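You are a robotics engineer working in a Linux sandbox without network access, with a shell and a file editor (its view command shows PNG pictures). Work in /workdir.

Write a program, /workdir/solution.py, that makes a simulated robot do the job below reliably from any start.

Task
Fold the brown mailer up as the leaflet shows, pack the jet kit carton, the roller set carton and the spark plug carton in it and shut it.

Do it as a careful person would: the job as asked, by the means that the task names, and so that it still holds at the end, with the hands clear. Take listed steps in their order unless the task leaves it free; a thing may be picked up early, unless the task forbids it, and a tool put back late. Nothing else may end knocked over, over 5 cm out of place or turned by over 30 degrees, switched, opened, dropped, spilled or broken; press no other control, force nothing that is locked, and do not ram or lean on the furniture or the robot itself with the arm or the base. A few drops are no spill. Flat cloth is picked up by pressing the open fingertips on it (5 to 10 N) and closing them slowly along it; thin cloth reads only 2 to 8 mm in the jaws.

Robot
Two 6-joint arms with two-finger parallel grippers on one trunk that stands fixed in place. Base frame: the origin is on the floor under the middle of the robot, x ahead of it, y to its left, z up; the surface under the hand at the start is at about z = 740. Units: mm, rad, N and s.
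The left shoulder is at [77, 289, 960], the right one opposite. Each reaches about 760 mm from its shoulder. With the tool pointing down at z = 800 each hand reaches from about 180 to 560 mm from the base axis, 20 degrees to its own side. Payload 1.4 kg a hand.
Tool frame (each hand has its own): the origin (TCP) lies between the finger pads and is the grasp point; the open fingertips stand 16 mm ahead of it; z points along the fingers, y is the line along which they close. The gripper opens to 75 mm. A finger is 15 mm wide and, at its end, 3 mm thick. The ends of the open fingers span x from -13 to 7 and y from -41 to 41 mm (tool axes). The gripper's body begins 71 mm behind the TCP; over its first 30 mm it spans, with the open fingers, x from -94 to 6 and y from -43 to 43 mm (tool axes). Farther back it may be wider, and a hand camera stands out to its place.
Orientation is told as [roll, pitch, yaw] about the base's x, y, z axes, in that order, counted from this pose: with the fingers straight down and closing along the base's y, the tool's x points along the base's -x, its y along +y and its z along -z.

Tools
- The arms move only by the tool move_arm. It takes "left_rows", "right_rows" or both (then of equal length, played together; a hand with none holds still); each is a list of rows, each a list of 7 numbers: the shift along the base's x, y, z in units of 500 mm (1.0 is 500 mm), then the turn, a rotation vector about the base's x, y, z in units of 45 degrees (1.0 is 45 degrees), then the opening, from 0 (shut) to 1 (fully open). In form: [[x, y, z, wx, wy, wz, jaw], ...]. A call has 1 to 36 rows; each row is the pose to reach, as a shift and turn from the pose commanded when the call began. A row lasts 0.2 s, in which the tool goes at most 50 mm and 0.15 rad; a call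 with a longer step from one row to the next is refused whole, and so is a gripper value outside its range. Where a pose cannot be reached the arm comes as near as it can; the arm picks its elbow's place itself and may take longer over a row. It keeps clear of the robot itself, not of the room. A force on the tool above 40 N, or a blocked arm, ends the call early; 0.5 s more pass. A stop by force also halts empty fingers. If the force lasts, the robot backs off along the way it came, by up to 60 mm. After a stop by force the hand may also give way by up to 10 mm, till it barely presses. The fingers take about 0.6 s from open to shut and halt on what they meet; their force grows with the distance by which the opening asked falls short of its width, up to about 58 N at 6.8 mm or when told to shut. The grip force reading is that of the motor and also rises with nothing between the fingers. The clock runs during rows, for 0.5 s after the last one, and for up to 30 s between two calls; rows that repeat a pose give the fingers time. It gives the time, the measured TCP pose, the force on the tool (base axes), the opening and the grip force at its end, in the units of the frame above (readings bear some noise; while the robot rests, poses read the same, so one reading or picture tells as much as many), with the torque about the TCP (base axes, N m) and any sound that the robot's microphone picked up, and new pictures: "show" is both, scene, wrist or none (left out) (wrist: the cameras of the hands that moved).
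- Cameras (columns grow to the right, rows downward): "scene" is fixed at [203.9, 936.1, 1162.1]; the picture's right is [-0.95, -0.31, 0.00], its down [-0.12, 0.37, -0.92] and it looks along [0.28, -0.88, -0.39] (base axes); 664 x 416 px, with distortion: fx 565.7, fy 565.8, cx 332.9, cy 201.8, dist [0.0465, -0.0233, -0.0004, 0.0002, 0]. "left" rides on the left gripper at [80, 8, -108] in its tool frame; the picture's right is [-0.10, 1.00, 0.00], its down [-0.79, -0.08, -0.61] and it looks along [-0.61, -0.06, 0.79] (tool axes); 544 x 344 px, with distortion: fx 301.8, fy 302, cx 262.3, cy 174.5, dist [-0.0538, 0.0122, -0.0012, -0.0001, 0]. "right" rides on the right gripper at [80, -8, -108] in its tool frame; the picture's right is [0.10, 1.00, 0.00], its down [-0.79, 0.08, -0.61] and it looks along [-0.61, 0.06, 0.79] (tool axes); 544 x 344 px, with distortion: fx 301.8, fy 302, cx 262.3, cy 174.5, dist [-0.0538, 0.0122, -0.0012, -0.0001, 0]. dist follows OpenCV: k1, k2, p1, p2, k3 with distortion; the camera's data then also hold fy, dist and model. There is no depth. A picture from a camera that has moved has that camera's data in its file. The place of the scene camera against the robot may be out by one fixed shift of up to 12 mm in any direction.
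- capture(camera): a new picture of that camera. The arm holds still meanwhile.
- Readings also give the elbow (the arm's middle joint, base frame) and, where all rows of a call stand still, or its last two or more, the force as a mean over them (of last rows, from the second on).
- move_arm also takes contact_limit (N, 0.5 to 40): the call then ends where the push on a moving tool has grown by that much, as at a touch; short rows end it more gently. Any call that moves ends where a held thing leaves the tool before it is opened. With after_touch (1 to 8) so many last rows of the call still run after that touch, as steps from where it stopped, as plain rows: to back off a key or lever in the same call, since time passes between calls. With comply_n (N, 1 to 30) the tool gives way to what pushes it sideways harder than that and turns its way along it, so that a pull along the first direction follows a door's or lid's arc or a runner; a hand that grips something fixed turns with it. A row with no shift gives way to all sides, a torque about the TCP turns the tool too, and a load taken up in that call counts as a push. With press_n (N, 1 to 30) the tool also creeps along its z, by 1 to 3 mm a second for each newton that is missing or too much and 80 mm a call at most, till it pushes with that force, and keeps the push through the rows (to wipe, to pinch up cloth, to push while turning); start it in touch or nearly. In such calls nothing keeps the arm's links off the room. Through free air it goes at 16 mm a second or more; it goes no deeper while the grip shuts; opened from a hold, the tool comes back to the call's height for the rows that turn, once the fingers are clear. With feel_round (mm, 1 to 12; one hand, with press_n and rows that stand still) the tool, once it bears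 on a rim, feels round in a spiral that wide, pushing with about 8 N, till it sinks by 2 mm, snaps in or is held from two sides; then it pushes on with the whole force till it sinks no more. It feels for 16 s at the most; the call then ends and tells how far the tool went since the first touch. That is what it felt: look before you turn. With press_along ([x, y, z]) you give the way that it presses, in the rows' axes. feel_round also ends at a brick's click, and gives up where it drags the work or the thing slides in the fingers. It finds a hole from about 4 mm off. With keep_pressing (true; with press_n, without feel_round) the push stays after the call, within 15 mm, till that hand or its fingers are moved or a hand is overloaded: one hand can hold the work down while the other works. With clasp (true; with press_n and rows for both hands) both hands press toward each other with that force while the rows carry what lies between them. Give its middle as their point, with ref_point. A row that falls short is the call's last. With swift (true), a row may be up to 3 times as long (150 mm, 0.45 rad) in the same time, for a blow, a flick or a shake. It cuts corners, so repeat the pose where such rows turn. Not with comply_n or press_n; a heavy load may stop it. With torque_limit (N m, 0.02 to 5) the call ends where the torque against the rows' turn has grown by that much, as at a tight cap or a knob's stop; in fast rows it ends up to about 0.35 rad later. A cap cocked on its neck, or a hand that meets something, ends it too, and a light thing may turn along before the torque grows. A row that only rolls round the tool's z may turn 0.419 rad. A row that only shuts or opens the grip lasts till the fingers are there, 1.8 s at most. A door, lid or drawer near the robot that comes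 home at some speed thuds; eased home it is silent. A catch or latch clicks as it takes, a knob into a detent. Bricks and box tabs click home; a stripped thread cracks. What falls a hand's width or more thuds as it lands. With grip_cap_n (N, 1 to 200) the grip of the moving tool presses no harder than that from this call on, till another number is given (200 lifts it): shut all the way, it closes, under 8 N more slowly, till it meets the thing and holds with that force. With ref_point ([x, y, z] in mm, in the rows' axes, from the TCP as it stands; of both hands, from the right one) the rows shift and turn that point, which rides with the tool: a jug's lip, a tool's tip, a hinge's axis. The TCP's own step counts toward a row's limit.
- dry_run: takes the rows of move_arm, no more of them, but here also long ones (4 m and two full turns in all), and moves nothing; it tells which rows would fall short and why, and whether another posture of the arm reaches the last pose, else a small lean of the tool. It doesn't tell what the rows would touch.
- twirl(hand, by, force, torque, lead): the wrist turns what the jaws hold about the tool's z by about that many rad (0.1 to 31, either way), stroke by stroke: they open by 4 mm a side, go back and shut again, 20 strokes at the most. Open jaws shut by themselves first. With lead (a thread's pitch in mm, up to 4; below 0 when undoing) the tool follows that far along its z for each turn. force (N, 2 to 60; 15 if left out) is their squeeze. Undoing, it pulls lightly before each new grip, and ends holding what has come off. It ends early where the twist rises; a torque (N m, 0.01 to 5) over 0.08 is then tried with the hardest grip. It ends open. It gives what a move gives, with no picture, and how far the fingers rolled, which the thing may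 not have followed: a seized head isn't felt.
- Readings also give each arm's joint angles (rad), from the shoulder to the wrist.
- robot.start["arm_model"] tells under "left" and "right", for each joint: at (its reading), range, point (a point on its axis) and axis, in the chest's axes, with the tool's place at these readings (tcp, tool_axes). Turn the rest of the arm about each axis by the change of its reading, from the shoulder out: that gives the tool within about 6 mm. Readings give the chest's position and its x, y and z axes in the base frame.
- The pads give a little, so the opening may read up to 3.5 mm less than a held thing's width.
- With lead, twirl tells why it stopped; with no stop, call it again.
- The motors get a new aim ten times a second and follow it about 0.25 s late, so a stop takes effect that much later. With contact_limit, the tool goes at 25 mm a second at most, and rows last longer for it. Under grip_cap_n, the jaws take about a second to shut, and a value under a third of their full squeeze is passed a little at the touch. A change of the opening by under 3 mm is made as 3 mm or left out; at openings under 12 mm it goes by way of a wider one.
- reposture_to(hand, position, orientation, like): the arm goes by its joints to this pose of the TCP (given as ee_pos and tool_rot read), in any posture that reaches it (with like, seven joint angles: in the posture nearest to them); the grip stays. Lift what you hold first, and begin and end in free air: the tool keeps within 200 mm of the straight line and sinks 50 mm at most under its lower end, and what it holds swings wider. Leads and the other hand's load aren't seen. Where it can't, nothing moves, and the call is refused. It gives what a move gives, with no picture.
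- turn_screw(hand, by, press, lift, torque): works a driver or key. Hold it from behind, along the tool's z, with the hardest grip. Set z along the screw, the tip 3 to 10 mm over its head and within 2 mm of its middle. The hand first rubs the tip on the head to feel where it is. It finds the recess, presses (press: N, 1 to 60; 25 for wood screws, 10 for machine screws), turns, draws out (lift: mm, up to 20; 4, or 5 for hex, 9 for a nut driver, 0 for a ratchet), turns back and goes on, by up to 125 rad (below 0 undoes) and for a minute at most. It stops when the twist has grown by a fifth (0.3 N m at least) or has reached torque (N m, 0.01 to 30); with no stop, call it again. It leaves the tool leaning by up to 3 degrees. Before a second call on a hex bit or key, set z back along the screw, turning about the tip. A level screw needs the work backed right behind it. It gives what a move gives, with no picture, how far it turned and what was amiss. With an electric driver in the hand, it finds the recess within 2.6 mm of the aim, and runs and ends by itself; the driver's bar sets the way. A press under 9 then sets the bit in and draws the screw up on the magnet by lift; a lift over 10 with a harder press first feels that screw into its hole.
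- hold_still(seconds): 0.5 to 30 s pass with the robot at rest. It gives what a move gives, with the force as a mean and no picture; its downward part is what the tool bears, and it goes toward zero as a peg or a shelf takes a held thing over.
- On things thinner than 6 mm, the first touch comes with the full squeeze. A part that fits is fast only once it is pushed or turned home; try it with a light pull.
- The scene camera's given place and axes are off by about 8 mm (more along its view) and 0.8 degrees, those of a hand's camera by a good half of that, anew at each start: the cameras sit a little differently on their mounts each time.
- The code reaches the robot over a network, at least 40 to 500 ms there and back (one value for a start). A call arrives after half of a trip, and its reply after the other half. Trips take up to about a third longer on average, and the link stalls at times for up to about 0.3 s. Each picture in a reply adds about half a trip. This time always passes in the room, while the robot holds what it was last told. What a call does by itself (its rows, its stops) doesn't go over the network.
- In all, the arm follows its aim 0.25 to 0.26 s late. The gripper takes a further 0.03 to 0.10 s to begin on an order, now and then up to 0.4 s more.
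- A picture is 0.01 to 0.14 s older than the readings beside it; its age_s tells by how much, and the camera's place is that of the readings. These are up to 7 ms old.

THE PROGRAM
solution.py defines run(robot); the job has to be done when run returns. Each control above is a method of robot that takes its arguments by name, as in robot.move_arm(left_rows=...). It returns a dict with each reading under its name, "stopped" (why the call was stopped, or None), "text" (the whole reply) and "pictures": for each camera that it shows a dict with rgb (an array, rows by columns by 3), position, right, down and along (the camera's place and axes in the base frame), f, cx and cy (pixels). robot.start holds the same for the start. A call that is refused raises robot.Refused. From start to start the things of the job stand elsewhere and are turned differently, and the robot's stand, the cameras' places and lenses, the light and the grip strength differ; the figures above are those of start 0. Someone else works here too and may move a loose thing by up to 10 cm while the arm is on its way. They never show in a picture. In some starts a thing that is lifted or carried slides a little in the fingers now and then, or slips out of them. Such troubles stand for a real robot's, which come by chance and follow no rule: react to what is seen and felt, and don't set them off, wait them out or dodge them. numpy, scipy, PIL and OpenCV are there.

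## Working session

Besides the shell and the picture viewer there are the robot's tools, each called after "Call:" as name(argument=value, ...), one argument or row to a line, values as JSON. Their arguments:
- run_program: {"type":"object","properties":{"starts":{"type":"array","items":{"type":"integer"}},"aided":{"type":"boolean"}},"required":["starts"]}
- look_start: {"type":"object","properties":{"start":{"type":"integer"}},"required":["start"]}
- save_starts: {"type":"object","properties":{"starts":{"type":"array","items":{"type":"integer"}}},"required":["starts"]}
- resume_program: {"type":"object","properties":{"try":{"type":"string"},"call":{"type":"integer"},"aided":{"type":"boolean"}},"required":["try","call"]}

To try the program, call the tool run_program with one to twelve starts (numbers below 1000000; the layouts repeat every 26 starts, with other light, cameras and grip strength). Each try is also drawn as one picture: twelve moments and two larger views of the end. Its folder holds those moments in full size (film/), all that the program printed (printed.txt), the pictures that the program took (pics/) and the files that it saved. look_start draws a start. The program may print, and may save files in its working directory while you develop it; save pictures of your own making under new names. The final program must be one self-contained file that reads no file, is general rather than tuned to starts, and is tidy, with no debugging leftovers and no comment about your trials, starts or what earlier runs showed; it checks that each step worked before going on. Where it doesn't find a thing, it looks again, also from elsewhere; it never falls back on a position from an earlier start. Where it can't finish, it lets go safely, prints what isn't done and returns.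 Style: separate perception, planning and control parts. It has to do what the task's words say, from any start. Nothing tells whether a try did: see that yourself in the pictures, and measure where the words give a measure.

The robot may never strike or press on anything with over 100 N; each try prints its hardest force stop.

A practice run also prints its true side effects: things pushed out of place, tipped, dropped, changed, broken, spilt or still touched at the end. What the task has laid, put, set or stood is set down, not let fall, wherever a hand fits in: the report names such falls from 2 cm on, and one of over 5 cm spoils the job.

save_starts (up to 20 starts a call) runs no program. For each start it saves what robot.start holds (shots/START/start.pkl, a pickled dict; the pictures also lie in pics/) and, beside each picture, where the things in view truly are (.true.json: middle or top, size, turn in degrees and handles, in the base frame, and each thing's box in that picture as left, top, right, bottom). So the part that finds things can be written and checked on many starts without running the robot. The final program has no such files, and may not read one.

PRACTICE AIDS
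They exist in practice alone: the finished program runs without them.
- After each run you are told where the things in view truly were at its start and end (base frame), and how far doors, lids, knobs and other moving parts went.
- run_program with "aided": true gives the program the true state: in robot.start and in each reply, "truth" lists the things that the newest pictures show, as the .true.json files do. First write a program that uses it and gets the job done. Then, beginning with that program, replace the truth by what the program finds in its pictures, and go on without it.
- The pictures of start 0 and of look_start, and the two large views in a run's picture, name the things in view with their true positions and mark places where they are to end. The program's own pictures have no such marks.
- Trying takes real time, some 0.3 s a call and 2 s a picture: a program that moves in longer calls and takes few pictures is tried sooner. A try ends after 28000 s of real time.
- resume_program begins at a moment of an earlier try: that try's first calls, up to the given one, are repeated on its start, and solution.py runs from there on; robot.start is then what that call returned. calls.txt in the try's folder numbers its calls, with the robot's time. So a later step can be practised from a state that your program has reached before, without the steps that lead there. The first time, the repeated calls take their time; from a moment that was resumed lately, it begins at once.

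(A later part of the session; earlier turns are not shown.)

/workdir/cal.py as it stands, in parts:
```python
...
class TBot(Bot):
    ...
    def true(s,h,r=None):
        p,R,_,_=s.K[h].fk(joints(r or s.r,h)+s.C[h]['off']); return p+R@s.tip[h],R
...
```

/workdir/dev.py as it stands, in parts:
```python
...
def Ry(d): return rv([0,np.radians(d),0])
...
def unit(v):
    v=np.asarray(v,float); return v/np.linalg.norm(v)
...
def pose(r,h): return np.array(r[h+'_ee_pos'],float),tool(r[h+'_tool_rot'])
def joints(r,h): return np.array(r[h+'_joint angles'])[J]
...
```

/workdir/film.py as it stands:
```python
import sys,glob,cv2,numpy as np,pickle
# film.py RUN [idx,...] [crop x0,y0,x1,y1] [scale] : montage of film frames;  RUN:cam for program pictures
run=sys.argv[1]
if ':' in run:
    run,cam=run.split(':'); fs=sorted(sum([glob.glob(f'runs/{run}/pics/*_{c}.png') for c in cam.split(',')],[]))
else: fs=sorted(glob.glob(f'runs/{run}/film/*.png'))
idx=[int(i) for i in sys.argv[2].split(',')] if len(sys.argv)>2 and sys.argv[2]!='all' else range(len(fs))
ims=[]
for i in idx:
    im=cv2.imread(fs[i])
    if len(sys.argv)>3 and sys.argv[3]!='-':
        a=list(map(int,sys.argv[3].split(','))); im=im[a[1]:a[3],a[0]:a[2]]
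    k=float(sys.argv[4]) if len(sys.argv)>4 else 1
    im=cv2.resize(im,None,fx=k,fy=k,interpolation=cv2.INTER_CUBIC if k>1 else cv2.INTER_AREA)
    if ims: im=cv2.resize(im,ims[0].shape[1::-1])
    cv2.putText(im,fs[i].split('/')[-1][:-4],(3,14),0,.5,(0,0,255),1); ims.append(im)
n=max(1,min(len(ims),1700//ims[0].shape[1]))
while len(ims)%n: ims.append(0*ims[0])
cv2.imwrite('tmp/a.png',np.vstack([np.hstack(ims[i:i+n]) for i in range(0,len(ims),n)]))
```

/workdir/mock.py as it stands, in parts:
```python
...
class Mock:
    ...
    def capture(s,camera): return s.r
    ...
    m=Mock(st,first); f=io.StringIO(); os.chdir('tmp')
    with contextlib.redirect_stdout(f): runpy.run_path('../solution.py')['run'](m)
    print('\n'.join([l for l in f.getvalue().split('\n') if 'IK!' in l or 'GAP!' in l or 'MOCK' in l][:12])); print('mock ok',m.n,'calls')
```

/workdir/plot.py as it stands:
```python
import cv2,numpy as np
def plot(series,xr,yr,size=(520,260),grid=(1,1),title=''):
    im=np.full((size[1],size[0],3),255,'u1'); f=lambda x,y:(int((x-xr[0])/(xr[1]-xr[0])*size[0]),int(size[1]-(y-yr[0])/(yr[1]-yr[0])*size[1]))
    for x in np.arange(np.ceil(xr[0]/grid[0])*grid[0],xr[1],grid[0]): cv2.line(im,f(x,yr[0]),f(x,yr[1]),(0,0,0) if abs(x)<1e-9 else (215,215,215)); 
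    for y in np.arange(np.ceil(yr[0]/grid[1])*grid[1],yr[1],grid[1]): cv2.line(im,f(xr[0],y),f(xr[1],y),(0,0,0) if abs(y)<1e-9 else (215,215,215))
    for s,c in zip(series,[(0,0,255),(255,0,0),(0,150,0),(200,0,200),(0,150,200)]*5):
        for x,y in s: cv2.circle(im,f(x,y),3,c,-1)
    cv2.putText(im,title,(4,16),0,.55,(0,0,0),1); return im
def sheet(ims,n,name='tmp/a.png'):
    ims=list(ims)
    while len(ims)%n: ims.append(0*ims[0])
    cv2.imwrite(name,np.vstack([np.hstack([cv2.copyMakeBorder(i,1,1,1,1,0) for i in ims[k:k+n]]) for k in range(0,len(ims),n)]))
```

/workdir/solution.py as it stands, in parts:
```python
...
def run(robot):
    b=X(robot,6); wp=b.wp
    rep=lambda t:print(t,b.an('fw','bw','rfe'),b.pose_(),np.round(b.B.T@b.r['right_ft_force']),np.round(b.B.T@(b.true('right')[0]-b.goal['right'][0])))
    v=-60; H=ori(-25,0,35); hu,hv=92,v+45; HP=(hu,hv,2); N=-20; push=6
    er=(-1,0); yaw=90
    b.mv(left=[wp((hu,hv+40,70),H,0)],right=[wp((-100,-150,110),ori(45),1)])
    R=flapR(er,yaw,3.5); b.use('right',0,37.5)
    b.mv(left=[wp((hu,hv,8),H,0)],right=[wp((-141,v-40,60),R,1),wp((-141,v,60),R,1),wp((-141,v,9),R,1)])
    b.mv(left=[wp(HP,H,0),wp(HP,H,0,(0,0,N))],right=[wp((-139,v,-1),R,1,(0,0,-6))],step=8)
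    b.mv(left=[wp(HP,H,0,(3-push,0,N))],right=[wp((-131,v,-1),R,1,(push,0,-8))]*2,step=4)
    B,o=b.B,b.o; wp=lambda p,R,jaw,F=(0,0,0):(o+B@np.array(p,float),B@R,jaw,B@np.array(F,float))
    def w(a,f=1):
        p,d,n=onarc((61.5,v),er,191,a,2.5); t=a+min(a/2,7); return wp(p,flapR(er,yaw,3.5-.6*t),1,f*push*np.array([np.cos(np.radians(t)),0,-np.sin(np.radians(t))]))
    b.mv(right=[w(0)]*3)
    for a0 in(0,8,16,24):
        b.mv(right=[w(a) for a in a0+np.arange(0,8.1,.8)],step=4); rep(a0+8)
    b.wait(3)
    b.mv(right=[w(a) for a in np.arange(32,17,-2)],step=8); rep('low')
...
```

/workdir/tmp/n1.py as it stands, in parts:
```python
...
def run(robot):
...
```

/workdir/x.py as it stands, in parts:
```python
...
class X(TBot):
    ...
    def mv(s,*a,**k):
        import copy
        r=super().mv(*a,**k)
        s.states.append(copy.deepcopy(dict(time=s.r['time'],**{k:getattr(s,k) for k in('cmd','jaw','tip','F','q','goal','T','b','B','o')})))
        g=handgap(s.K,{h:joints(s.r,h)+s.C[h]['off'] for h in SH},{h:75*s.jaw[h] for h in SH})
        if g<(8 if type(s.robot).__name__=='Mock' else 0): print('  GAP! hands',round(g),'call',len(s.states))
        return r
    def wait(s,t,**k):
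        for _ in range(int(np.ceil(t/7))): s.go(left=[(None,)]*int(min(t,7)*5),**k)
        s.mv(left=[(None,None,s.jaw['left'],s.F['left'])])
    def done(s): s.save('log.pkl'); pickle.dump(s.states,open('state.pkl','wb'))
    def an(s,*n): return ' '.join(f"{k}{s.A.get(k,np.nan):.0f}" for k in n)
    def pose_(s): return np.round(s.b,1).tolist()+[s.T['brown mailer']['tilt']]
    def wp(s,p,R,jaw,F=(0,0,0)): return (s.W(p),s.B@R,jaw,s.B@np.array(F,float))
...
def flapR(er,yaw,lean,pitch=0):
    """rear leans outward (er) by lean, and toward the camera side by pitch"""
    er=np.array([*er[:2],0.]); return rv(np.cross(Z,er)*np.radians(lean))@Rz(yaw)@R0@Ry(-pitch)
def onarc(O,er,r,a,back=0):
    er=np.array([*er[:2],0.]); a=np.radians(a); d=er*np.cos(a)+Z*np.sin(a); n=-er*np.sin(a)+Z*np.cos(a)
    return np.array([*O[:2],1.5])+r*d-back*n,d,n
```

Call:
resume_program(
  try="runs/014_start6",
  call=10,
  aided=true,
)

```text
start 6: the program ran to its end; ended at 107 s after 33 calls; force stops 0; side effects: spares box is still touched; picture: runs/036_start6/film.png
truly, at the start (base frame, mm): brown mailer middle [373.0, 85.0, 741.0], turned -98.0 degrees; jet kit carton middle [424.0, 412.0, 748.0], turned 46.0 degrees; brown mailer inside top [377.0, 85.0, 743.0], turned -98.0 degrees; roller set carton middle [499.0, -298.0, 749.0], turned 95.0 degrees; spark plug carton middle [353.0, -313.0, 750.0], turned 102.0 degrees; brown mailer right inner wall middle [344.0, -132.0, 741.0], turned to 0.0 degrees (shut 90.0, open 0.0); brown mailer front wall middle [276.0, 98.0, 741.0], turned to 0.0 degrees (shut 90.0, open 0.0); brown mailer right wall top middle [349.0, -93.0, 741.0], turned to 0.0 degrees (shut 90.0, open 0.0); brown mailer right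 outer wall middle [355.0, -53.0, 741.0], turned to 0.0 degrees (shut 90.0, open 0.0); brown mailer right front ear middle [260.0, -28.0, 741.0], turned to -0.0 degrees (shut 90.0, open 0.0); brown mailer left front ear middle [295.0, 225.0, 741.0], turned to -0.0 degrees (shut 90.0, open 0.0); brown mailer left outer wall middle [392.0, 224.0, 741.0], turned to 0.0 degrees (shut 90.0, open 0.0); brown mailer right back ear middle [452.0, -54.0, 741.0], turned to 0.0 degrees (shut 90.0, open 0.0); brown mailer back wall middle [471.0, 72.0, 741.0], turned to -0.0 degrees (shut 90.0, open 0.0); brown mailer left wall top middle [397.0, 264.0, 741.0], turned to 0.0 degrees (shut 90.0, open 0.0); brown mailer left back ear middle [486.0, 199.0, 741.0], turned to 0.0 degrees (shut 90.0, open 0.0)
truly, at the end (base frame, mm): brown mailer middle [395.0, 32.0, 743.0], turned -85.0 degrees; jet kit carton middle [424.0, 412.0, 748.0], turned 46.0 degrees; brown mailer inside top [399.0, 32.0, 745.0], turned -85.0 degrees; roller set carton middle [499.0, -298.0, 749.0], turned 95.0 degrees; spark plug carton middle [353.0, -313.0, 750.0], turned 102.0 degrees; brown mailer back wall middle [493.0, 41.0, 742.0], turned to 2.4 degrees (shut 90.0, open 0.0); brown mailer left outer wall middle [382.0, 171.0, 744.0], turned to 0.2 degrees (shut 90.0, open 0.0); brown mailer left back ear middle [479.0, 168.0, 742.0], turned to 0.0 degrees (shut 90.0, open 0.0); brown mailer front wall middle [298.0, 23.0, 747.0], turned to -0.0 degrees (shut 90.0, open 0.0); brown mailer right front ear middle [311.0, -104.0, 747.0], turned to 0.1 degrees (shut 90.0, open 0.0); brown mailer left wall top middle [378.0, 211.0, 744.0], turned to 0.1 degrees (shut 90.0, open 0.0); brown mailer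 left front ear middle [287.0, 150.0, 747.0], turned to 0.1 degrees (shut 90.0, open 0.0); brown mailer lid middle [589.0, 50.0, 743.0], turned to -0.1 degrees (shut 90.0, open 0.0); brown mailer right outer wall middle [409.0, -107.0, 744.0], turned to 0.2 degrees (shut 90.0, open 0.0); brown mailer right back ear middle [504.0, -86.0, 742.0], turned to 0.0 degrees (shut 90.0, open 0.0); brown mailer left inner wall middle [375.0, 250.0, 744.0], turned to 0.0 degrees (shut 90.0, open 0.0)
truly, parts that move: brown mailer right inner wall turns from 90 (shut) to 0 (open) degrees: 0 at the start, 0 to 0 on the way, 0 at the end; brown mailer front wall turns from 90 (shut) to 0 (open) degrees: 0 at the start, 0 to 7.1 on the way, -0 at the end; brown mailer right wall top turns from 90 (shut) to 0 (open) degrees: 0 at the start, 0 to 0.1 on the way, 0.1 at the end; brown mailer right outer wall turns from 90 (shut) to 0 (open) degrees: 0 at the start, 0 to 2.1 on the way, 0.2 at the end; brown mailer right front ear turns from 90 (shut) to 0 (open) degrees: -0 at the start, -0.1 to 0.1 on the way, 0.1 at the end; brown mailer left front ear turns from 90 (shut) to 0 (open) degrees: -0 at the start, -0 to 0.1 on the way, 0.1 at the end; brown mailer left outer wall turns from 90 (shut) to 0 (open) degrees: 0 at the start, 0 to 2.2 on the way, 0.2 at the end; brown mailer right back ear turns from 90 (shut) to 0 (open) degrees: 0 at the start, 0 to 0 on the way, 0 at the end
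8 fw3 bw7 rfe0 [394.0, 31.0, 5.0, 7] [-9. -3.  0.] [1. 1. 1.]
16 fw6 bw13 rfe0 [395.0, 31.0, 5.0, 13] [-4.  3. -0.] [ 1.  0. -1.]
24 fw7 bw20 rfe0 [397.0, 32.0, 5.1, 20] [-7. -1.  0.] [-0. -0. -4.]
32 fw-0 bw2 rfe-0 [393.0, 31.0, 5.0, 2] [-2. -0. -0.] [ 33.   7. -15.]
low fw-0 bw2 rfe-0 [393.0, 31.0, 5.0, 2] [ 2.  1. -1.] [38.  8. -8.]
rest fw-0 bw2 rfe-0 [393.0, 31.0, 5.0, 2] [ 4.  4. -0.] [-1.  1.  2.]
free fw-0 bw2 rfe0 [395.0, 32.0, 5.3, 0] [-2.  1.  6.] [-7. -1.  2.]
pressed fw-0 bw2 rfe0 [395.0, 32.0, 5.3, 0] [-2. -1.  4.] [-6. -1.  3.]
40 fw-0 bw2 rfe0 [395.0, 32.0, 5.3, 0] [-0. -1. -1.] [25.  9. 15.]
68 fw-0 bw2 rfe0 [395.0, 32.0, 5.3, 0] [ 1.  1. -1.] [22.  7. 12.]
90 fw-0 bw2 rfe0 [395.0, 32.0, 5.3, 0] [-3. -3.  2.] [22.  8. 14.]
110 fw-0 bw2 rfe0 [395.0, 32.0, 5.3, 0] [-1. -0.  0.] [13.  4. 10.]
120 fw-0 bw2 rfe0 [395.0, 32.0, 5.3, 0] [-2. -2.  0.] [11.  5.  7.]
130 fw-0 bw2 rfe0 [395.0, 32.0, 5.3, 0] [-1. -1.  1.] [9. 3. 5.]
140 fw-0 bw2 rfe0 [395.0, 32.0, 5.3, 0] [-1.  0.  1.] [4. 2. 1.]
150 fw-0 bw2 rfe0 [395.0, 32.0, 5.3, 0] [-2. -2.  1.] [ 1. -0. -1.]
held fw-0 bw2 rfe0 [395.0, 32.0, 5.3, 0] [-0. -2.  1.] [1. 0. 0.]
130 fw-0 bw2 rfe0 [395.0, 32.0, 5.3, 0] [ 0. -1. -1.] [-1.  1.  2.]
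100 fw-0 bw2 rfe0 [395.0, 32.0, 5.3, 0] [ 4.  3. -2.] [-1.  2.  1.]
70 fw-0 bw2 rfe0 [395.0, 32.0, 5.3, 0] [ 2.  1. -0.] [-1.  0.  2.]
end fw-0 bw2 rfe0 [395.0, 32.0, 5.1, 2] [ 0. -0. -0.] [-2.  0.  1.]
```

```bash
cd /workdir && cat > tmp/g2.py <<'E'
import sys; sys.path.insert(0,'/workdir')
from x import *
from plot import *
ims=[]
for run in('004_start6','004_start3'):
  L=pickle.load(open(f'runs/{run}/log.pkl','rb')); st=L[0]
  S={}
  for h in SH:
    K=Kin(st,h); D=[]; qp=joints(st,h)
    for r in L[1:]:
        if 'cmd' not in r: continue
        q=joints(r,h); qc,e=K.ik(*r['cmd'][h],q); qr,_=K.ik(*pose(r,h),q)
        tau=K.jac(q).T@np.r_[np.array(r[h+'_ft_force'])/1000,r[h+'_ft_torque']]
        if 'reach' not in r['text']: D.append((q-qp,(qc-qr)*KP,tau))
        qp=q
    S[h]=np.array(D)
  for j in range(6):
    y=3 if j<3 else .4
    ims.append(plot([list(zip(np.clip(S[h][:,0,j],-.5,.5),S[h][:,1,j])) for h in SH]+[list(zip(np.clip(S['left'][:,0,j],-.5,.5),-S['left'][:,2,j]))],(-.55,.55),(-y,y),size=(270,200),grid=(.25,1 if j<3 else .1),title=f'{run[-6:]} j{j}'))
sheet(ims,6)
E
python3 tmp/g2.py
```

```text
(no output)
```

View /workdir/tmp/a.png

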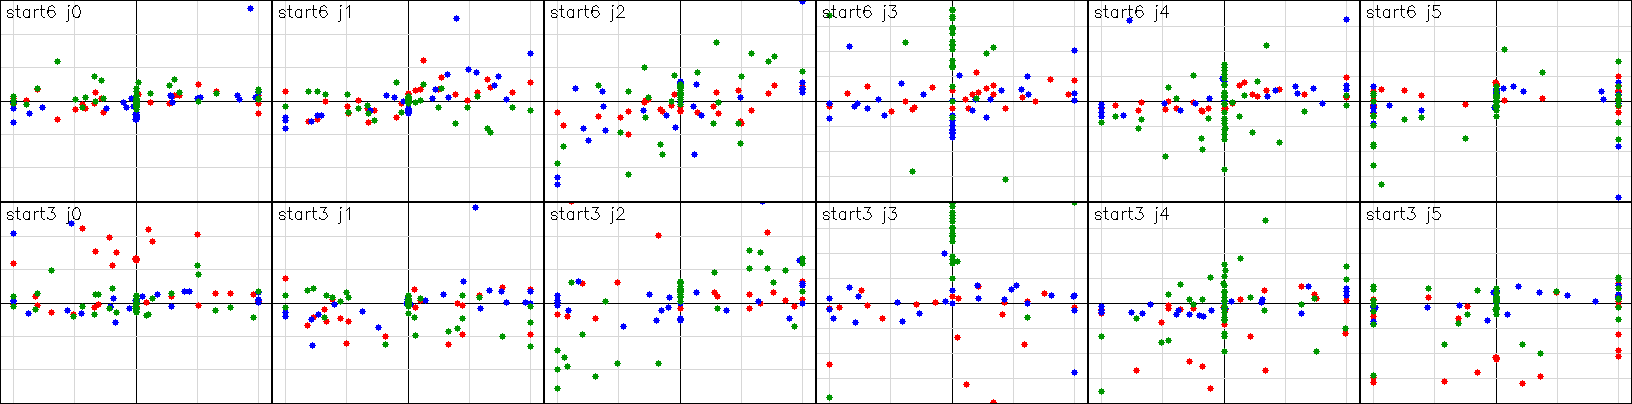

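```bash
cd /workdir
cat runs/036_start6/calls.txt | sed -n 11,26p | tr '\n' ';'; python3 - <<'E'
s=open('solution.py').read()
s=s.replace("b=X(robot,6);","b=X(robot,6,'036_start6');")
a=s.index("    b.mv(left=[wp((hu,hv+40,70)"); b=s.index("    b.mv(left=[wp(HP,H,0,(3-push")
s=s[:a]+"""    R=flapR(er,yaw,15)
    b.mv(right=[wp((-143,v,30),R,1),wp((-141,v,9),R,1)]); b.mv(right=[wp((-139,v,-1),R,1,(0,0,-6))],step=8)
"""+s[b:]
s=s.replace("3.5-.6*t","15").replace("onarc((61.5,v),er,191,a,2.5); t=a+min(a/2,7); return wp(p,","onarc((61.5,v),er,191,a+2,2.5); t=a+min(a/2,7); return wp(p-[0,0,7],")
open('solution.py','w').write(s)
E
python3 mock.py 036_start6 23
```

```text
11 27.5 s move_arm;12 30.4 s move_arm;13 32.7 s move_arm;14 34.1 s move_arm;15 35.8 s move_arm;16 38.6 s move_arm;17 41.5 s move_arm;18 44.3 s move_arm;19 47.2 s move_arm;20 50.9 s move_arm;21 51.7 s move_arm;22 54.0 s move_arm;23 55.8 s move_arm;24 58.7 s move_arm;25 60.2 s move_arm;26 63.2 s move_arm;
mock ok 32 calls
```

Call:
resume_program(
  try="runs/036_start6",
  call=23,
  aided=true,
)

```text
start 6: the program ran to its end; ended at 132 s after 32 calls; force stops 0; side effects: spares box is still touched; picture: runs/037_start6/film.png
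truly, at the start (base frame, mm): brown mailer middle [373.0, 85.0, 741.0], turned -98.0 degrees; jet kit carton middle [424.0, 412.0, 748.0], turned 46.0 degrees; brown mailer inside top [377.0, 85.0, 743.0], turned -98.0 degrees; roller set carton middle [499.0, -298.0, 749.0], turned 95.0 degrees; spark plug carton middle [353.0, -313.0, 750.0], turned 102.0 degrees; brown mailer right inner wall middle [344.0, -132.0, 741.0], turned to 0.0 degrees (shut 90.0, open 0.0); brown mailer front wall middle [276.0, 98.0, 741.0], turned to 0.0 degrees (shut 90.0, open 0.0); brown mailer right wall top middle [349.0, -93.0, 741.0], turned to 0.0 degrees (shut 90.0, open 0.0); brown mailer right outer wall middle [355.0, -53.0, 741.0], turned to 0.0 degrees (shut 90.0, open 0.0); brown mailer right front ear middle [260.0, -28.0, 741.0], turned to -0.0 degrees (shut 90.0, open 0.0); brown mailer left front ear middle [295.0, 225.0, 741.0], turned to -0.0 degrees (shut 90.0, open 0.0); brown mailer left outer wall middle [392.0, 224.0, 741.0], turned to 0.0 degrees (shut 90.0, open 0.0); brown mailer right back ear middle [452.0, -54.0, 741.0], turned to 0.0 degrees (shut 90.0, open 0.0); brown mailer back wall middle [471.0, 72.0, 741.0], turned to -0.0 degrees (shut 90.0, open 0.0); brown mailer left wall top middle [397.0, 264.0, 741.0], turned to 0.0 degrees (shut 90.0, open 0.0); brown mailer left back ear middle [486.0, 199.0, 741.0], turned to 0.0 degrees (shut 90.0, open 0.0)
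truly, at the end (base frame, mm): brown mailer middle [393.0, 31.0, 742.0], turned -85.0 degrees; jet kit carton middle [424.0, 412.0, 748.0], turned 46.0 degrees; brown mailer inside top [397.0, 31.0, 743.0], turned -85.0 degrees; roller set carton middle [499.0, -298.0, 749.0], turned 95.0 degrees; spark plug carton middle [353.0, -313.0, 750.0], turned 102.0 degrees; brown mailer back wall middle [490.0, 40.0, 747.0], turned to 9.0 degrees (shut 90.0, open 0.0); brown mailer front wall middle [327.0, 25.0, 778.0], turned to 81.7 degrees (shut 90.0, open 0.0); brown mailer left outer wall middle [380.0, 170.0, 742.0], turned to 0.0 degrees (shut 90.0, open 0.0); brown mailer left back ear middle [477.0, 167.0, 747.0], turned to 0.0 degrees (shut 90.0, open 0.0); brown mailer right front ear middle [338.0, -102.0, 777.0], turned to -1.1 degrees (shut 90.0, open 0.0); brown mailer left front ear middle [314.0, 152.0, 777.0], turned to -1.1 degrees (shut 90.0, open 0.0); brown mailer left wall top middle [376.0, 210.0, 742.0], turned to 0.1 degrees (shut 90.0, open 0.0); brown mailer lid middle [585.0, 49.0, 761.0], turned to -0.1 degrees (shut 90.0, open 0.0); brown mailer right back ear middle [501.0, -87.0, 747.0], turned to 0.0 degrees (shut 90.0, open 0.0); brown mailer right outer wall middle [406.0, -108.0, 742.0], turned to 0.0 degrees (shut 90.0, open 0.0); brown mailer left lid wing middle [574.0, 168.0, 761.0], turned to 0.0 degrees (shut 90.0, open 0.0)
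truly, parts that move: brown mailer right inner wall turns from 90 (shut) to 0 (open) degrees: 0 at the start, 0 to 0 on the way, 0 at the end; brown mailer front wall turns from 90 (shut) to 0 (open) degrees: 0 at the start, -0.2 to 137.5 on the way, 81.7 at the end; brown mailer right wall top turns from 90 (shut) to 0 (open) degrees: 0 at the start, 0 to 0.1 on the way, 0.1 at the end; brown mailer right outer wall turns from 90 (shut) to 0 (open) degrees: 0 at the start, 0 to 2.6 on the way, 0 at the end; brown mailer right front ear turns from 90 (shut) to 0 (open) degrees: -0 at the start, -5.3 to -0 on the way, -1.1 at the end; brown mailer left front ear turns from 90 (shut) to 0 (open) degrees: -0 at the start, -5.3 to -0 on the way, -1.1 at the end; brown mailer left outer wall turns from 90 (shut) to 0 (open) degrees: 0 at the start, 0 to 2.6 on the way, 0 at the end; brown mailer right back ear turns from 90 (shut) to 0 (open) degrees: 0 at the start, 0 to 0 on the way, 0 at the end
8 fw1 bw9 rfe-0 [394.0, 31.0, 5.1, 9] [-5.  0.  0.] [ 2.  3. -1.]
16 fw3 bw15 rfe-0 [395.0, 31.0, 5.1, 15] [-4. -1. -1.] [ 1.  2. -2.]
24 fw6 bw22 rfe-0 [398.0, 32.0, 5.1, 22] [-4. -1. -1.] [ 0.  2. -4.]
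32 fw6 bw28 rfe-0 [401.0, 32.0, 5.1, 28] [-5.  2. -3.] [-2.  1. -7.]
low fw4 bw19 rfe-0 [397.0, 31.0, 5.1, 19] [-3. -0.  1.] [3. 2. 4.]
rest fw1 bw9 rfe-0 [394.0, 31.0, 5.1, 9] [ 0.  2. -0.] [-2. -0.  2.]
free fw1 bw9 rfe-0 [394.0, 31.0, 5.1, 9] [-3. -1.  3.] [-7. -1.  0.]
pressed fw16 bw9 rfe-0 [393.0, 31.0, 5.1, 0] [-1. -2.  1.] [-7. -1.  0.]
40 fw44 bw9 rfe-0 [393.0, 31.0, 5.1, 0] [-3. -3. -3.] [ 8. -1.  4.]
68 fw65 bw9 rfe-0 [393.0, 31.0, 5.3, 0] [-3. -0. -5.] [ 1. -0. -1.]
90 fw84 bw9 rfe-0 [393.0, 31.0, 5.3, 0] [-5. -4. -1.] [-1.  0.  1.]
110 fw104 bw9 rfe-0 [393.0, 31.0, 5.3, 0] [-6. -2.  1.] [2. 3. 6.]
120 fw113 bw9 rfe-0 [393.0, 31.0, 5.3, 0] [-2. -1.  2.] [2. 3. 7.]
130 fw124 bw9 rfe-0 [393.0, 31.0, 5.3, 0] [-2. -1.  2.] [4. 3. 7.]
140 fw133 bw9 rfe-0 [393.0, 31.0, 5.3, 0] [-4. -2.  5.] [4. 3. 7.]
150 fw138 bw9 rfe-5 [393.0, 31.0, 5.3, 0] [-2.  0.  4.] [ 1.  3. 11.]
held fw138 bw9 rfe-5 [393.0, 31.0, 5.3, 0] [-3. -1.  5.] [ 1.  3. 11.]
130 fw120 bw9 rfe-1 [393.0, 31.0, 5.3, 0] [-1.  1. -0.] [0. 2. 5.]
100 fw90 bw9 rfe-1 [393.0, 31.0, 5.3, 0] [ 2.  2. -1.] [-3.  1.  1.]
70 fw82 bw9 rfe-1 [393.0, 31.0, 5.3, 0] [1. 1. 0.] [-2.  1.  3.]
end fw82 bw9 rfe-1 [393.0, 31.0, 5.3, 0] [ 0. -1. -1.] [-4.  1. -1.]
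```

```bash
cd /workdir
cp solution.py tmp/n2.py; cat runs/037_start6/calls.txt | sed -n 44,56p | tr '\n' ';'; python3 film.py 037_start6:scene,right all - 1.2
```

```text
44 102.6 s move_arm;45 104.3 s move_arm;46 105.9 s move_arm;47 107.5 s move_arm;48 109.3 s move_arm;49 117.1 s move_arm;50 124.7 s move_arm;51 125.6 s move_arm;52 126.8 s move_arm;53 128.3 s move_arm;54 129.8 s move_arm;55 132.1 s move_arm;
```

View /workdir/tmp/a.png

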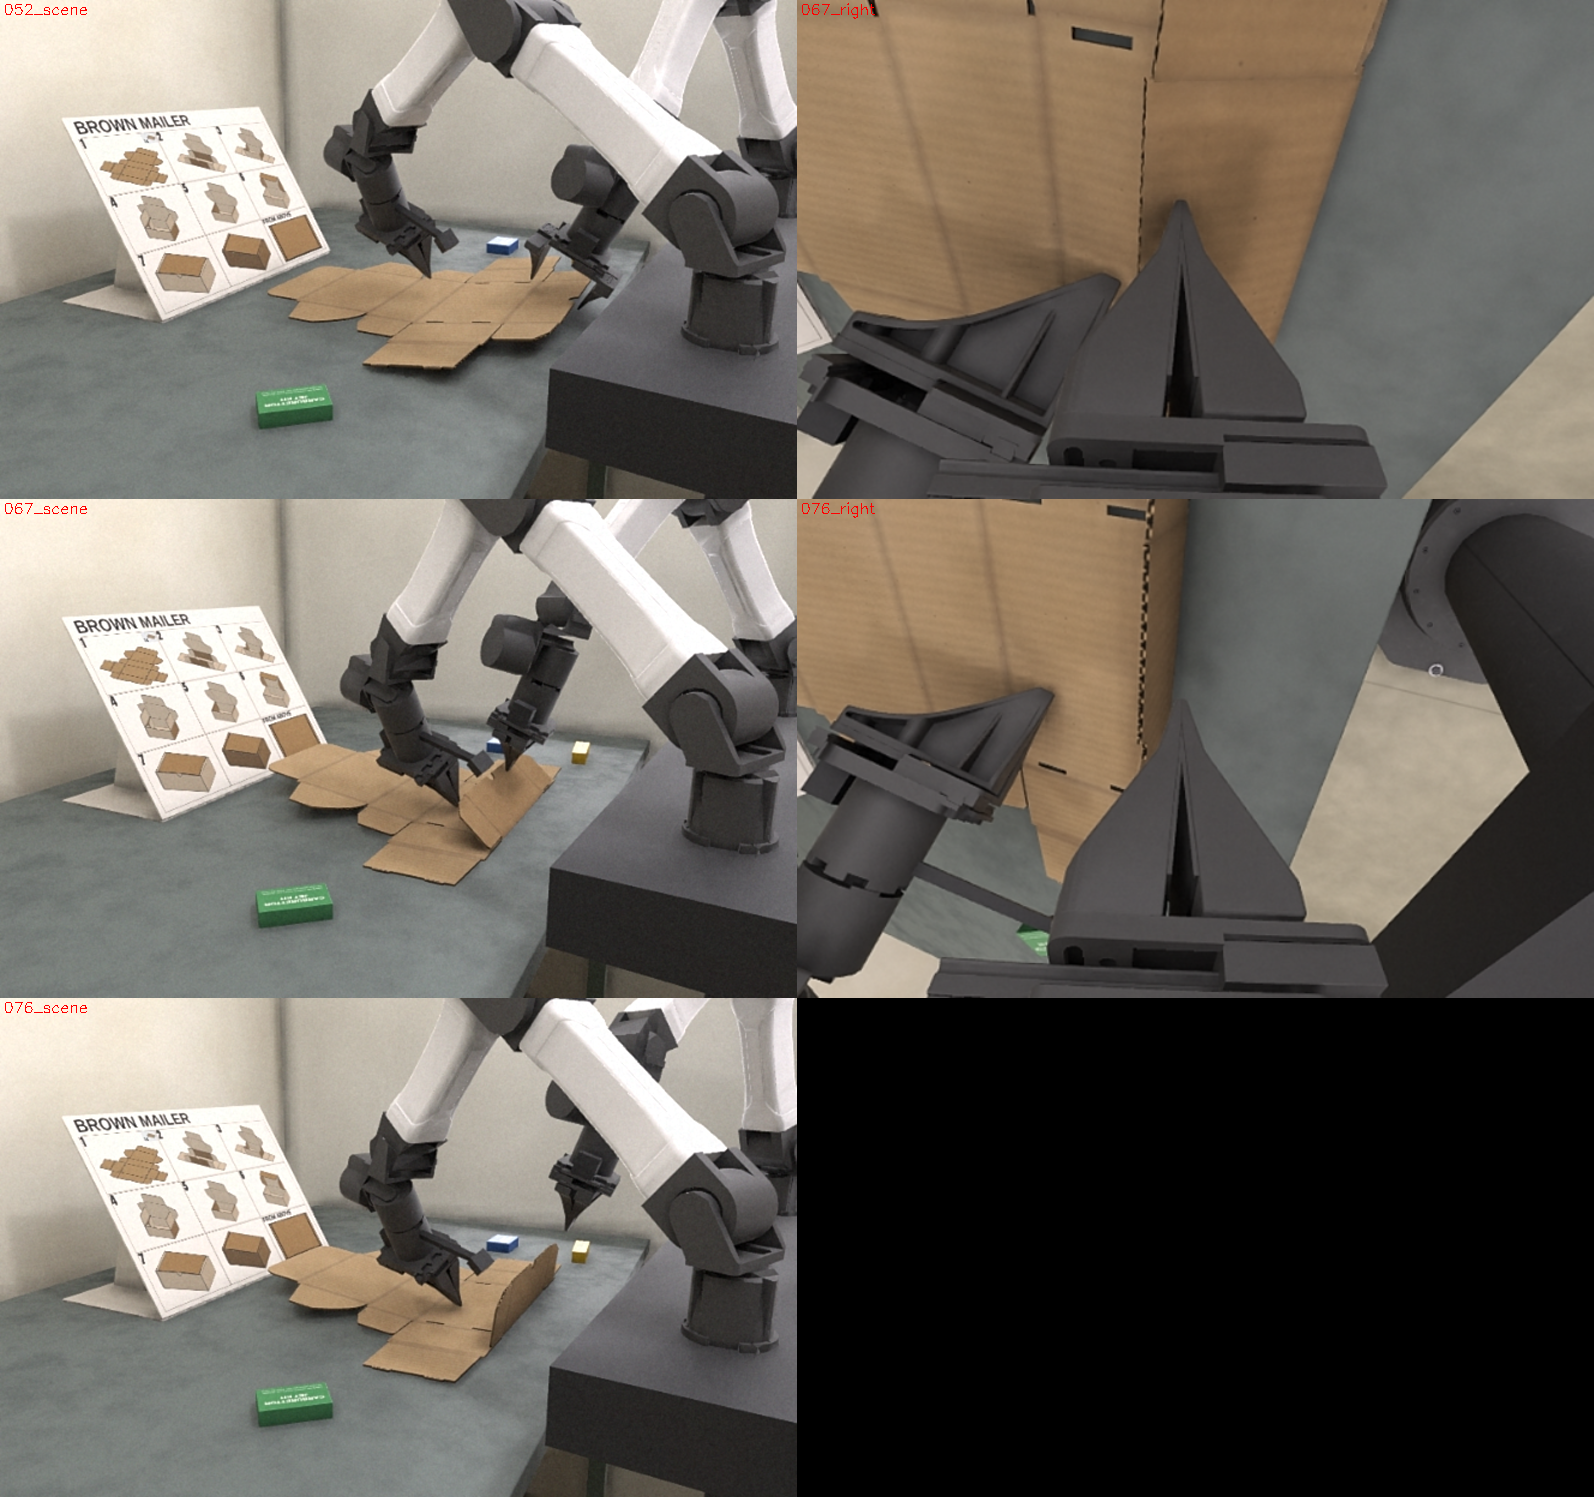

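```bash
cd /workdir && cat >> x.py <<'E'
class Side:
    """steps written for the right side (worker = right hand), mirrored for s=+1"""
    def __init__(s,b,sg):
        s.b=b; s.M=np.diag([1.,-sg,1]); s.w,s.h=('right','left') if sg<0 else('left','right'); s.c=s.w[0]; s.freeze()
    def freeze(s): s.B,s.o=s.b.B,s.b.o
    def cv(s,W): return W and [(s.o+s.B@s.M@np.array(w[0],float),s.B@s.M@w[1]@s.M,w[2],s.B@s.M@np.array(w[3] if len(w)>3 else(0,0,0),float)) for w in W]
    def mv(s,w=None,h=None,**k): return s.b.mv(**{s.w:s.cv(w),s.h:s.cv(h)},**k)
    def use(s,who,x=0,y=0,z=16): s.b.use(getattr(s,who),*(s.M@[x,y,z]))
    def at(s,who='w'): return s.M@s.B.T@(s.b.true(getattr(s,who))[0]-s.o)
    def rep(s,t,*n,who='w'):
        b=s.b; h=getattr(s,who); Q=s.M@s.B.T; f=lambda x:','.join('%.0f'%y for y in x)
        print(t,b.an(*[x.replace('*',s.c) for x in n]),'@',f(b.pose_()),'F',f(Q@b.r[h+'_ft_force']),'e',f(Q@(b.true(h)[0]-b.goal[h][0])))
E
cat > steps.py <<'E'
from x import *
def front_ear(b,sg,top=152):
    S=Side(b,sg); S.use('w'); S.use('h')
    H=ori(-10,0,35); HP=(0,55,2)
    def w(e,z=35,f=0,back=4.5):
        t=np.radians(e); d=np.array([np.sin(t),-np.cos(t),0]); n=np.array([np.cos(t),np.sin(t),0])
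        return (np.array([-63,-100,z])+43*d-back*n,flapR(-n,max(e-90,-70),18),0,f*n)
    S.mv(w=[((-60,-170,120),ori(0),0)],h=[((10,80,110),H,0)])
    S.mv(w=[w(0,95,0,25),w(0,35,0,25)],h=[((0,55,8),H,0)])
    S.mv(h=[(HP,H,0),(HP,H,0,(0,0,-15))],step=8)
    for a,c in((0,45),(45,90),(90,120),(120,top)):
        S.mv(w=[w(e,35,1.5) for e in np.linspace(a,c,6)],step=8); S.rep(c,'fw','*fe')
    b.wait(7); S.rep('held','fw','*fe')
    S.mv(w=[w(e) for e in np.linspace(top,60,8)],step=10); S.mv(w=[w(60,100)],h=[(HP,H,0)]); S.rep('rest','fw','*fe')
    S.mv(h=[((0,55,30),H,0),((10,80,110),H,0)])
def back_ear(b,sg,top=152):
    S=Side(b,sg); S.use('w',0,-37.5); S.use('h')
    H=ori(0,-8,32); hu,hv=98,20; HP=(hu,hv,2); er=(0,-1); u=92; O=(u,-100); push=5.5
    ro=lambda lean:flapR(er,0,lean,0); R=ro(3.5)
    S.mv(h=[((hu,hv+30,100),H,0),((hu,hv,15),H,0)],w=[((u,-165,100),R,1),((u,-165,25),R,1)])
    S.mv(h=[(HP,H,0),(HP,H,0,(0,0,-18))],step=5)
    S.mv(w=[((u,-165,8),R,1),((u,-164,-1),R,1,(0,0,-6))],step=8)
    S.mv(h=[(HP,H,0,(0,-3,-18))],w=[((u,-154,-1),R,1,(0,push,-6))]*2+[((u,-154,-1),R,1,(0,push,0))]*2,step=4)
    def w(a,f=1):
        p,d,n=onarc(O,er,54,a,2.5); return(p,ro(3.5-.3*a),1,-push*d*f)
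    S.mv(w=[w(a) for a in np.arange(0,37,2.)],step=4); S.rep('lift','*be','bw'); b.wait(2)
    p=w(20,0)[0]; S.mv(h=[(HP,H,0,(0,0,-18))],w=[w(28,.5),w(20,0),(p+[0,-20,0],R,1)],step=6); S.rep('rest','*be','bw')
    S.use('w',0,3); R=ro(45)
    S.mv(w=[((u,-150,50),ro(20),1),((u,-170,40),R,0),((u,-170,8),R,0)]); S.mv(w=[((u,-168,0),R,0,(0,0,-4)),((u,-148,0),R,0,(0,2,-3))],step=6); S.rep('under','*be')
    def w(a,f=1):
        lean=np.interp(a,[90,150],[45,15]); p,d,n=onarc(O,er,44,a,1.5); return(p,ro(lean),0,1.5*n*f)
    for a,c in((10,50),(50,90),(90,120),(120,top)):
        S.mv(w=[w(e) for e in np.linspace(a,c,6)],step=8); S.rep(c,'*be')
    b.wait(7); S.rep('held','*be')
    p=w(70)[0]; S.mv(w=[w(e,0) for e in np.linspace(top,70,8)]+[(p+[0,-30,60],ro(20),0)],step=10); S.mv(h=[(HP,H,0)]); S.rep('rest','*be','bw')
    S.mv(h=[((hu,hv,30),H,0),((hu,hv+30,100),H,0)])
E
cat > solution.py <<'E'
import sys; sys.path.insert(0,'/workdir')
from steps import *
def run(robot):
    b=X(robot,6,'037_start6'); S=Side(b,-1); v=-60; er=(-1,0); R=flapR(er,90,20); H=ori(-20,5,34)
    for f in(8,12,17,23):
        p,d,n=onarc((-61.5,v),er,56,148,1.5); S.mv(w=[(p,R,0,f*unit(n-Z))]*3); S.rep(f,'fw','rfe','lfe','row')
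    b.wait(7); S.rep(f,'fw','rfe','lfe','row')
    S.mv(w=[(onarc((-61.5,v),er,56,a,4.5)[0],R,0) for a in(140,120,100,70)]+[((-90,v,110),R,0)],step=10); S.mv(h=[((28,20,2),H,0)]); S.rep('rest','fw','rfe','lfe','row')
    S.mv(h=[((28,20,30),H,0)])
    for sg in(-1,1): front_ear(b,sg)
    for sg in(1,-1): back_ear(b,sg)
    robot.capture(camera='scene')
    b.done()
E
python3 mock.py 037_start6 48
```

```text
IK! right [ 499.77 -124.85  840.  ] 10.7 [0.4  1.3  0.25 1.54 1.51 0.31]
IK! right [ 498.36 -109.54  762.93] 3.7 [0.47 1.46 0.24 1.46 1.64 0.38]
IK! right [ 498.29 -108.77  764.64] 5.2 [0.48 1.5  0.15 1.51 1.65 0.39]
IK! right [ 498.21 -107.93  766.33] 7.0 [0.48 1.52 0.12 1.53 1.66 0.39]
IK! right [ 498.13 -107.04  768.  ] 9.0 [0.49 1.53 0.09 1.54 1.67 0.4 ]
IK! right [ 498.04 -106.09  769.62] 11.1 [0.49 1.53 0.08 1.54 1.68 0.4 ]
IK! right [ 497.95 -105.09  771.22] 13.5 [0.5  1.53 0.09 1.54 1.69 0.41]
IK! right [ 498.29 -108.77  764.64] 9.0 [0.49 1.53 0.09 1.54 1.67 0.4 ]
IK! right [ 498.29 -108.77  764.64] 5.2 [0.48 1.5  0.15 1.51 1.65 0.39]
IK! right [ 498.4  -109.91  790.  ] 34.4 [0.37 2.06 0.03 1.54 1.48 0.27]
IK! right [ 498.4  -109.91  790.  ] 69.5 [0.36 2.06 0.03 1.54 1.45 0.25]
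IK! right [ 498.4  -109.91  790.  ] 104.4 [0.34 2.06 0.03 1.54 1.42 0.23]
mock ok 71 calls
```

```bash
cd /workdir && python3 - <<'E'
s=open('steps.py').read()
s=s[:s.index("def back_ear")]+'''def back_ear(b,sg,top=158,bw=9):
    S=Side(b,sg); S.use('w',0,-37.5); S.use('h')
    H=ori(-20,0,38); hu,hv=10,70; HP=(hu,hv,2); er=(0,-1); u=103; O=(u,-100)
    ro=lambda lean:Ry(-14)@flapR(er,0,lean); R=ro(30); up=Z*(u-61.5)*np.tan(np.radians(bw))
    S.mv(h=[((hu,hv+10,110),H,0),((hu,hv,8),H,0)],w=[((u-30,-168,100),R,1),((u,-168,12),R,1)])
    S.mv(h=[(HP,H,0),(HP,H,0,(0,0,-18))],w=[((u,-166,0),R,1,(0,0,-4))],step=6)
    S.mv(w=[((u,-152,0),R,1,(0,3.5,-3))]*2,step=4); S.rep('under','*be','bw')
    def w(a,f=1):
        lean=np.interp(a,[0,60,90,150],[30,40,40,20]); R=ro(lean); p,d,n=onarc(O,er,56,a,1.5); deep=np.interp(a,[0,50],[6,13])
        p=p+deep*(R[:,2] if a<90-lean else -d)
        return(p+up*np.interp(a,[90,150],[1.2,.5]),R,1,f*(1.5*n-d*np.interp(a,[20,60],[3.5,0])))
    for a,c in((0,25),(25,50),(50,90),(90,120),(120,top)):
        S.mv(w=[w(e) for e in np.linspace(a,c,6)],step=8); S.rep(c,'*be','bw')
    b.wait(7); S.rep('held','*be')
    p=w(70)[0]; S.mv(w=[w(e,0) for e in np.linspace(top,70,8)]+[(p+[-20,-15,60],ro(30),1)],step=10); S.mv(h=[(HP,H,0)]); S.rep('rest','*be','bw')
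    S.mv(h=[((hu,hv,30),H,0),((hu,hv+10,110),H,0)])
'''
open('steps.py','w').write(s)
E
python3 mock.py 037_start6 48
```

```text
mock ok 59 calls
```

Call:
resume_program(
  try="runs/037_start6",
  call=48,
  aided=true,
)

```text
start 6: the program ran to its end; ended at 260 s after 60 calls; force stops 0; side effects: none; picture: runs/038_start6/film.png
truly, at the start (base frame, mm): brown mailer middle [373.0, 85.0, 741.0], turned -98.0 degrees; jet kit carton middle [424.0, 412.0, 748.0], turned 46.0 degrees; brown mailer inside top [377.0, 85.0, 743.0], turned -98.0 degrees; roller set carton middle [499.0, -298.0, 749.0], turned 95.0 degrees; spark plug carton middle [353.0, -313.0, 750.0], turned 102.0 degrees; brown mailer right inner wall middle [344.0, -132.0, 741.0], turned to 0.0 degrees (shut 90.0, open 0.0); brown mailer front wall middle [276.0, 98.0, 741.0], turned to 0.0 degrees (shut 90.0, open 0.0); brown mailer right wall top middle [349.0, -93.0, 741.0], turned to 0.0 degrees (shut 90.0, open 0.0); brown mailer right outer wall middle [355.0, -53.0, 741.0], turned to 0.0 degrees (shut 90.0, open 0.0); brown mailer right front ear middle [260.0, -28.0, 741.0], turned to -0.0 degrees (shut 90.0, open 0.0); brown mailer left front ear middle [295.0, 225.0, 741.0], turned to -0.0 degrees (shut 90.0, open 0.0); brown mailer left outer wall middle [392.0, 224.0, 741.0], turned to 0.0 degrees (shut 90.0, open 0.0); brown mailer right back ear middle [452.0, -54.0, 741.0], turned to 0.0 degrees (shut 90.0, open 0.0); brown mailer back wall middle [471.0, 72.0, 741.0], turned to -0.0 degrees (shut 90.0, open 0.0); brown mailer left wall top middle [397.0, 264.0, 741.0], turned to 0.0 degrees (shut 90.0, open 0.0); brown mailer left back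 ear middle [486.0, 199.0, 741.0], turned to 0.0 degrees (shut 90.0, open 0.0)
truly, at the end (base frame, mm): brown mailer middle [404.0, 31.0, 748.0], turned -85.0 degrees; jet kit carton middle [424.0, 412.0, 748.0], turned 46.0 degrees; roller set carton middle [499.0, -298.0, 749.0], turned 95.0 degrees; spark plug carton middle [353.0, -313.0, 750.0], turned 102.0 degrees; brown mailer left front ear middle [361.0, 129.0, 790.0], turned to 87.4 degrees (shut 90.0, open 0.0); brown mailer left outer wall middle [392.0, 170.0, 748.0], turned to 0.8 degrees (shut 90.0, open 0.0); brown mailer left back ear middle [491.0, 139.0, 769.0], turned to 89.1 degrees (shut 90.0, open 0.0); brown mailer front wall middle [342.0, 25.0, 791.0], turned to 82.2 degrees (shut 90.0, open 0.0); brown mailer left wall top middle [389.0, 210.0, 749.0], turned to 0.2 degrees (shut 90.0, open 0.0); brown mailer right back ear middle [511.0, -88.0, 742.0], turned to 0.4 degrees (shut 90.0, open 0.0); brown mailer right outer wall middle [416.0, -109.0, 748.0], turned to 0.0 degrees (shut 90.0, open 0.0); brown mailer right front ear middle [354.0, -102.0, 790.0], turned to 2.8 degrees (shut 90.0, open 0.0); brown mailer right wall top middle [419.0, -149.0, 748.0], turned to 0.9 degrees (shut 90.0, open 0.0); brown mailer left inner wall middle [386.0, 249.0, 750.0], turned to 0.0 degrees (shut 90.0, open 0.0); brown mailer back wall middle [501.0, 39.0, 742.0], turned to 5.9 degrees (shut 90.0, open 0.0); brown mailer right inner wall middle [423.0, -188.0, 749.0], turned to 1.0 degrees (shut 90.0, open 0.0)
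truly, parts that move: brown mailer right inner wall turns from 90 (shut) to 0 (open) degrees: 0 at the start, 0 to 1.1 on the way, 1 at the end; brown mailer front wall turns from 90 (shut) to 0 (open) degrees: 0 at the start, -0.2 to 156.2 on the way, 82.2 at the end; brown mailer right wall top turns from 90 (shut) to 0 (open) degrees: 0 at the start, 0 to 5.6 on the way, 0.9 at the end; brown mailer right outer wall turns from 90 (shut) to 0 (open) degrees: 0 at the start, -8.9 to 2.6 on the way, 0 at the end; brown mailer right front ear turns from 90 (shut) to 0 (open) degrees: -0 at the start, -61.9 to 19.4 on the way, 2.8 at the end; brown mailer left front ear turns from 90 (shut) to 0 (open) degrees: -0 at the start, -61.9 to 150.3 on the way, 87.4 at the end; brown mailer left outer wall turns from 90 (shut) to 0 (open) degrees: 0 at the start, 0 to 2.6 on the way, 0.8 at the end; brown mailer right back ear turns from 90 (shut) to 0 (open) degrees: 0 at the start, -0.1 to 0.4 on the way, 0.4 at the end
8 fw139 rfe-9 lfe-9 row0 @ 393,31,5,0 F -2,-1,7 e 2,4,6
12 fw142 rfe-14 lfe-14 row0 @ 393,31,5,0 F -2,1,10 e 4,4,4
17 fw144 rfe-21 lfe-21 row0 @ 393,31,5,0 F -2,-1,12 e 6,4,2
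23 fw148 rfe-32 lfe-32 row0 @ 393,31,5,0 F -3,-2,14 e 7,3,-3
23 fw156 rfe-62 lfe-62 row0 @ 393,31,5,0 F 0,-0,11 e 11,3,-9
rest fw93 rfe-33 lfe-33 row0 @ 393,31,5,1 F 1,0,-1 e -3,-0,-1
45 fw101 rfe18 @ 393,32,6,0 F -5,-1,2 e -9,-2,3
90 fw118 rfe19 @ 394,32,6,2 F -8,-10,6 e -18,-37,2
120 fw130 rfe0 @ 394,34,6,0 F 3,1,0 e -10,-0,8
152 fw119 rfe0 @ 394,34,6,0 F -3,-2,2 e -12,1,9
held fw119 rfe0 @ 394,34,6,0 F -1,-2,1 e -12,1,9
rest fw93 rfe3 @ 394,33,6,1 F 1,1,-1 e -3,2,2
45 fw94 lfe29 @ 397,32,5,0 F -5,-2,1 e -4,-2,2
90 fw92 lfe79 @ 397,32,5,0 F -1,-1,0 e -2,-2,4
120 fw90 lfe118 @ 397,32,5,0 F -2,-2,1 e -2,1,5
152 fw83 lfe150 @ 397,32,5,0 F -2,-2,2 e -4,-0,6
held fw82 lfe150 @ 397,32,5,0 F -0,-0,0 e -4,0,6
rest fw82 lfe89 @ 397,32,5,1 F 1,1,-1 e -1,1,1
under lbe0 bw10 @ 397,31,5,0 F -2,-3,3 e -6,1,1
25 lbe22 bw10 @ 399,31,4,0 F -3,-3,-0 e -5,2,-2
50 lbe46 bw10 @ 399,31,4,0 F -0,-1,-2 e -6,0,-2
90 lbe84 bw8 @ 399,31,4,0 F -0,-1,-1 e -4,2,0
120 lbe111 bw8 @ 399,31,4,0 F -3,-1,-0 e -2,2,3
158 lbe150 bw7 @ 399,31,4,0 F -5,-3,3 e 1,2,5
held lbe150 @ 399,31,4,0 F -1,-1,0 e 1,2,5
rest lbe89 bw7 @ 399,31,4,1 F 0,0,-0 e -1,0,1
under rbe-0 bw4 @ 400,31,4,4 F -2,-4,2 e -8,-1,-1
25 rbe0 bw4 @ 402,31,5,3 F 1,1,-1 e -4,19,6
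50 rbe0 bw3 @ 402,31,5,3 F 2,0,0 e -3,9,4
90 rbe0 bw3 @ 402,31,5,3 F -2,-0,-1 e -3,8,7
120 rbe0 bw3 @ 403,31,5,3 F -2,-0,0 e -3,7,5
158 rbe0 bw3 @ 403,31,5,3 F -1,-1,0 e -6,1,0
held rbe0 @ 403,31,5,3 F -2,-2,-0 e -6,1,0
rest rbe0 bw6 @ 404,31,5,6 F -0,-0,-2 e -3,0,0
```

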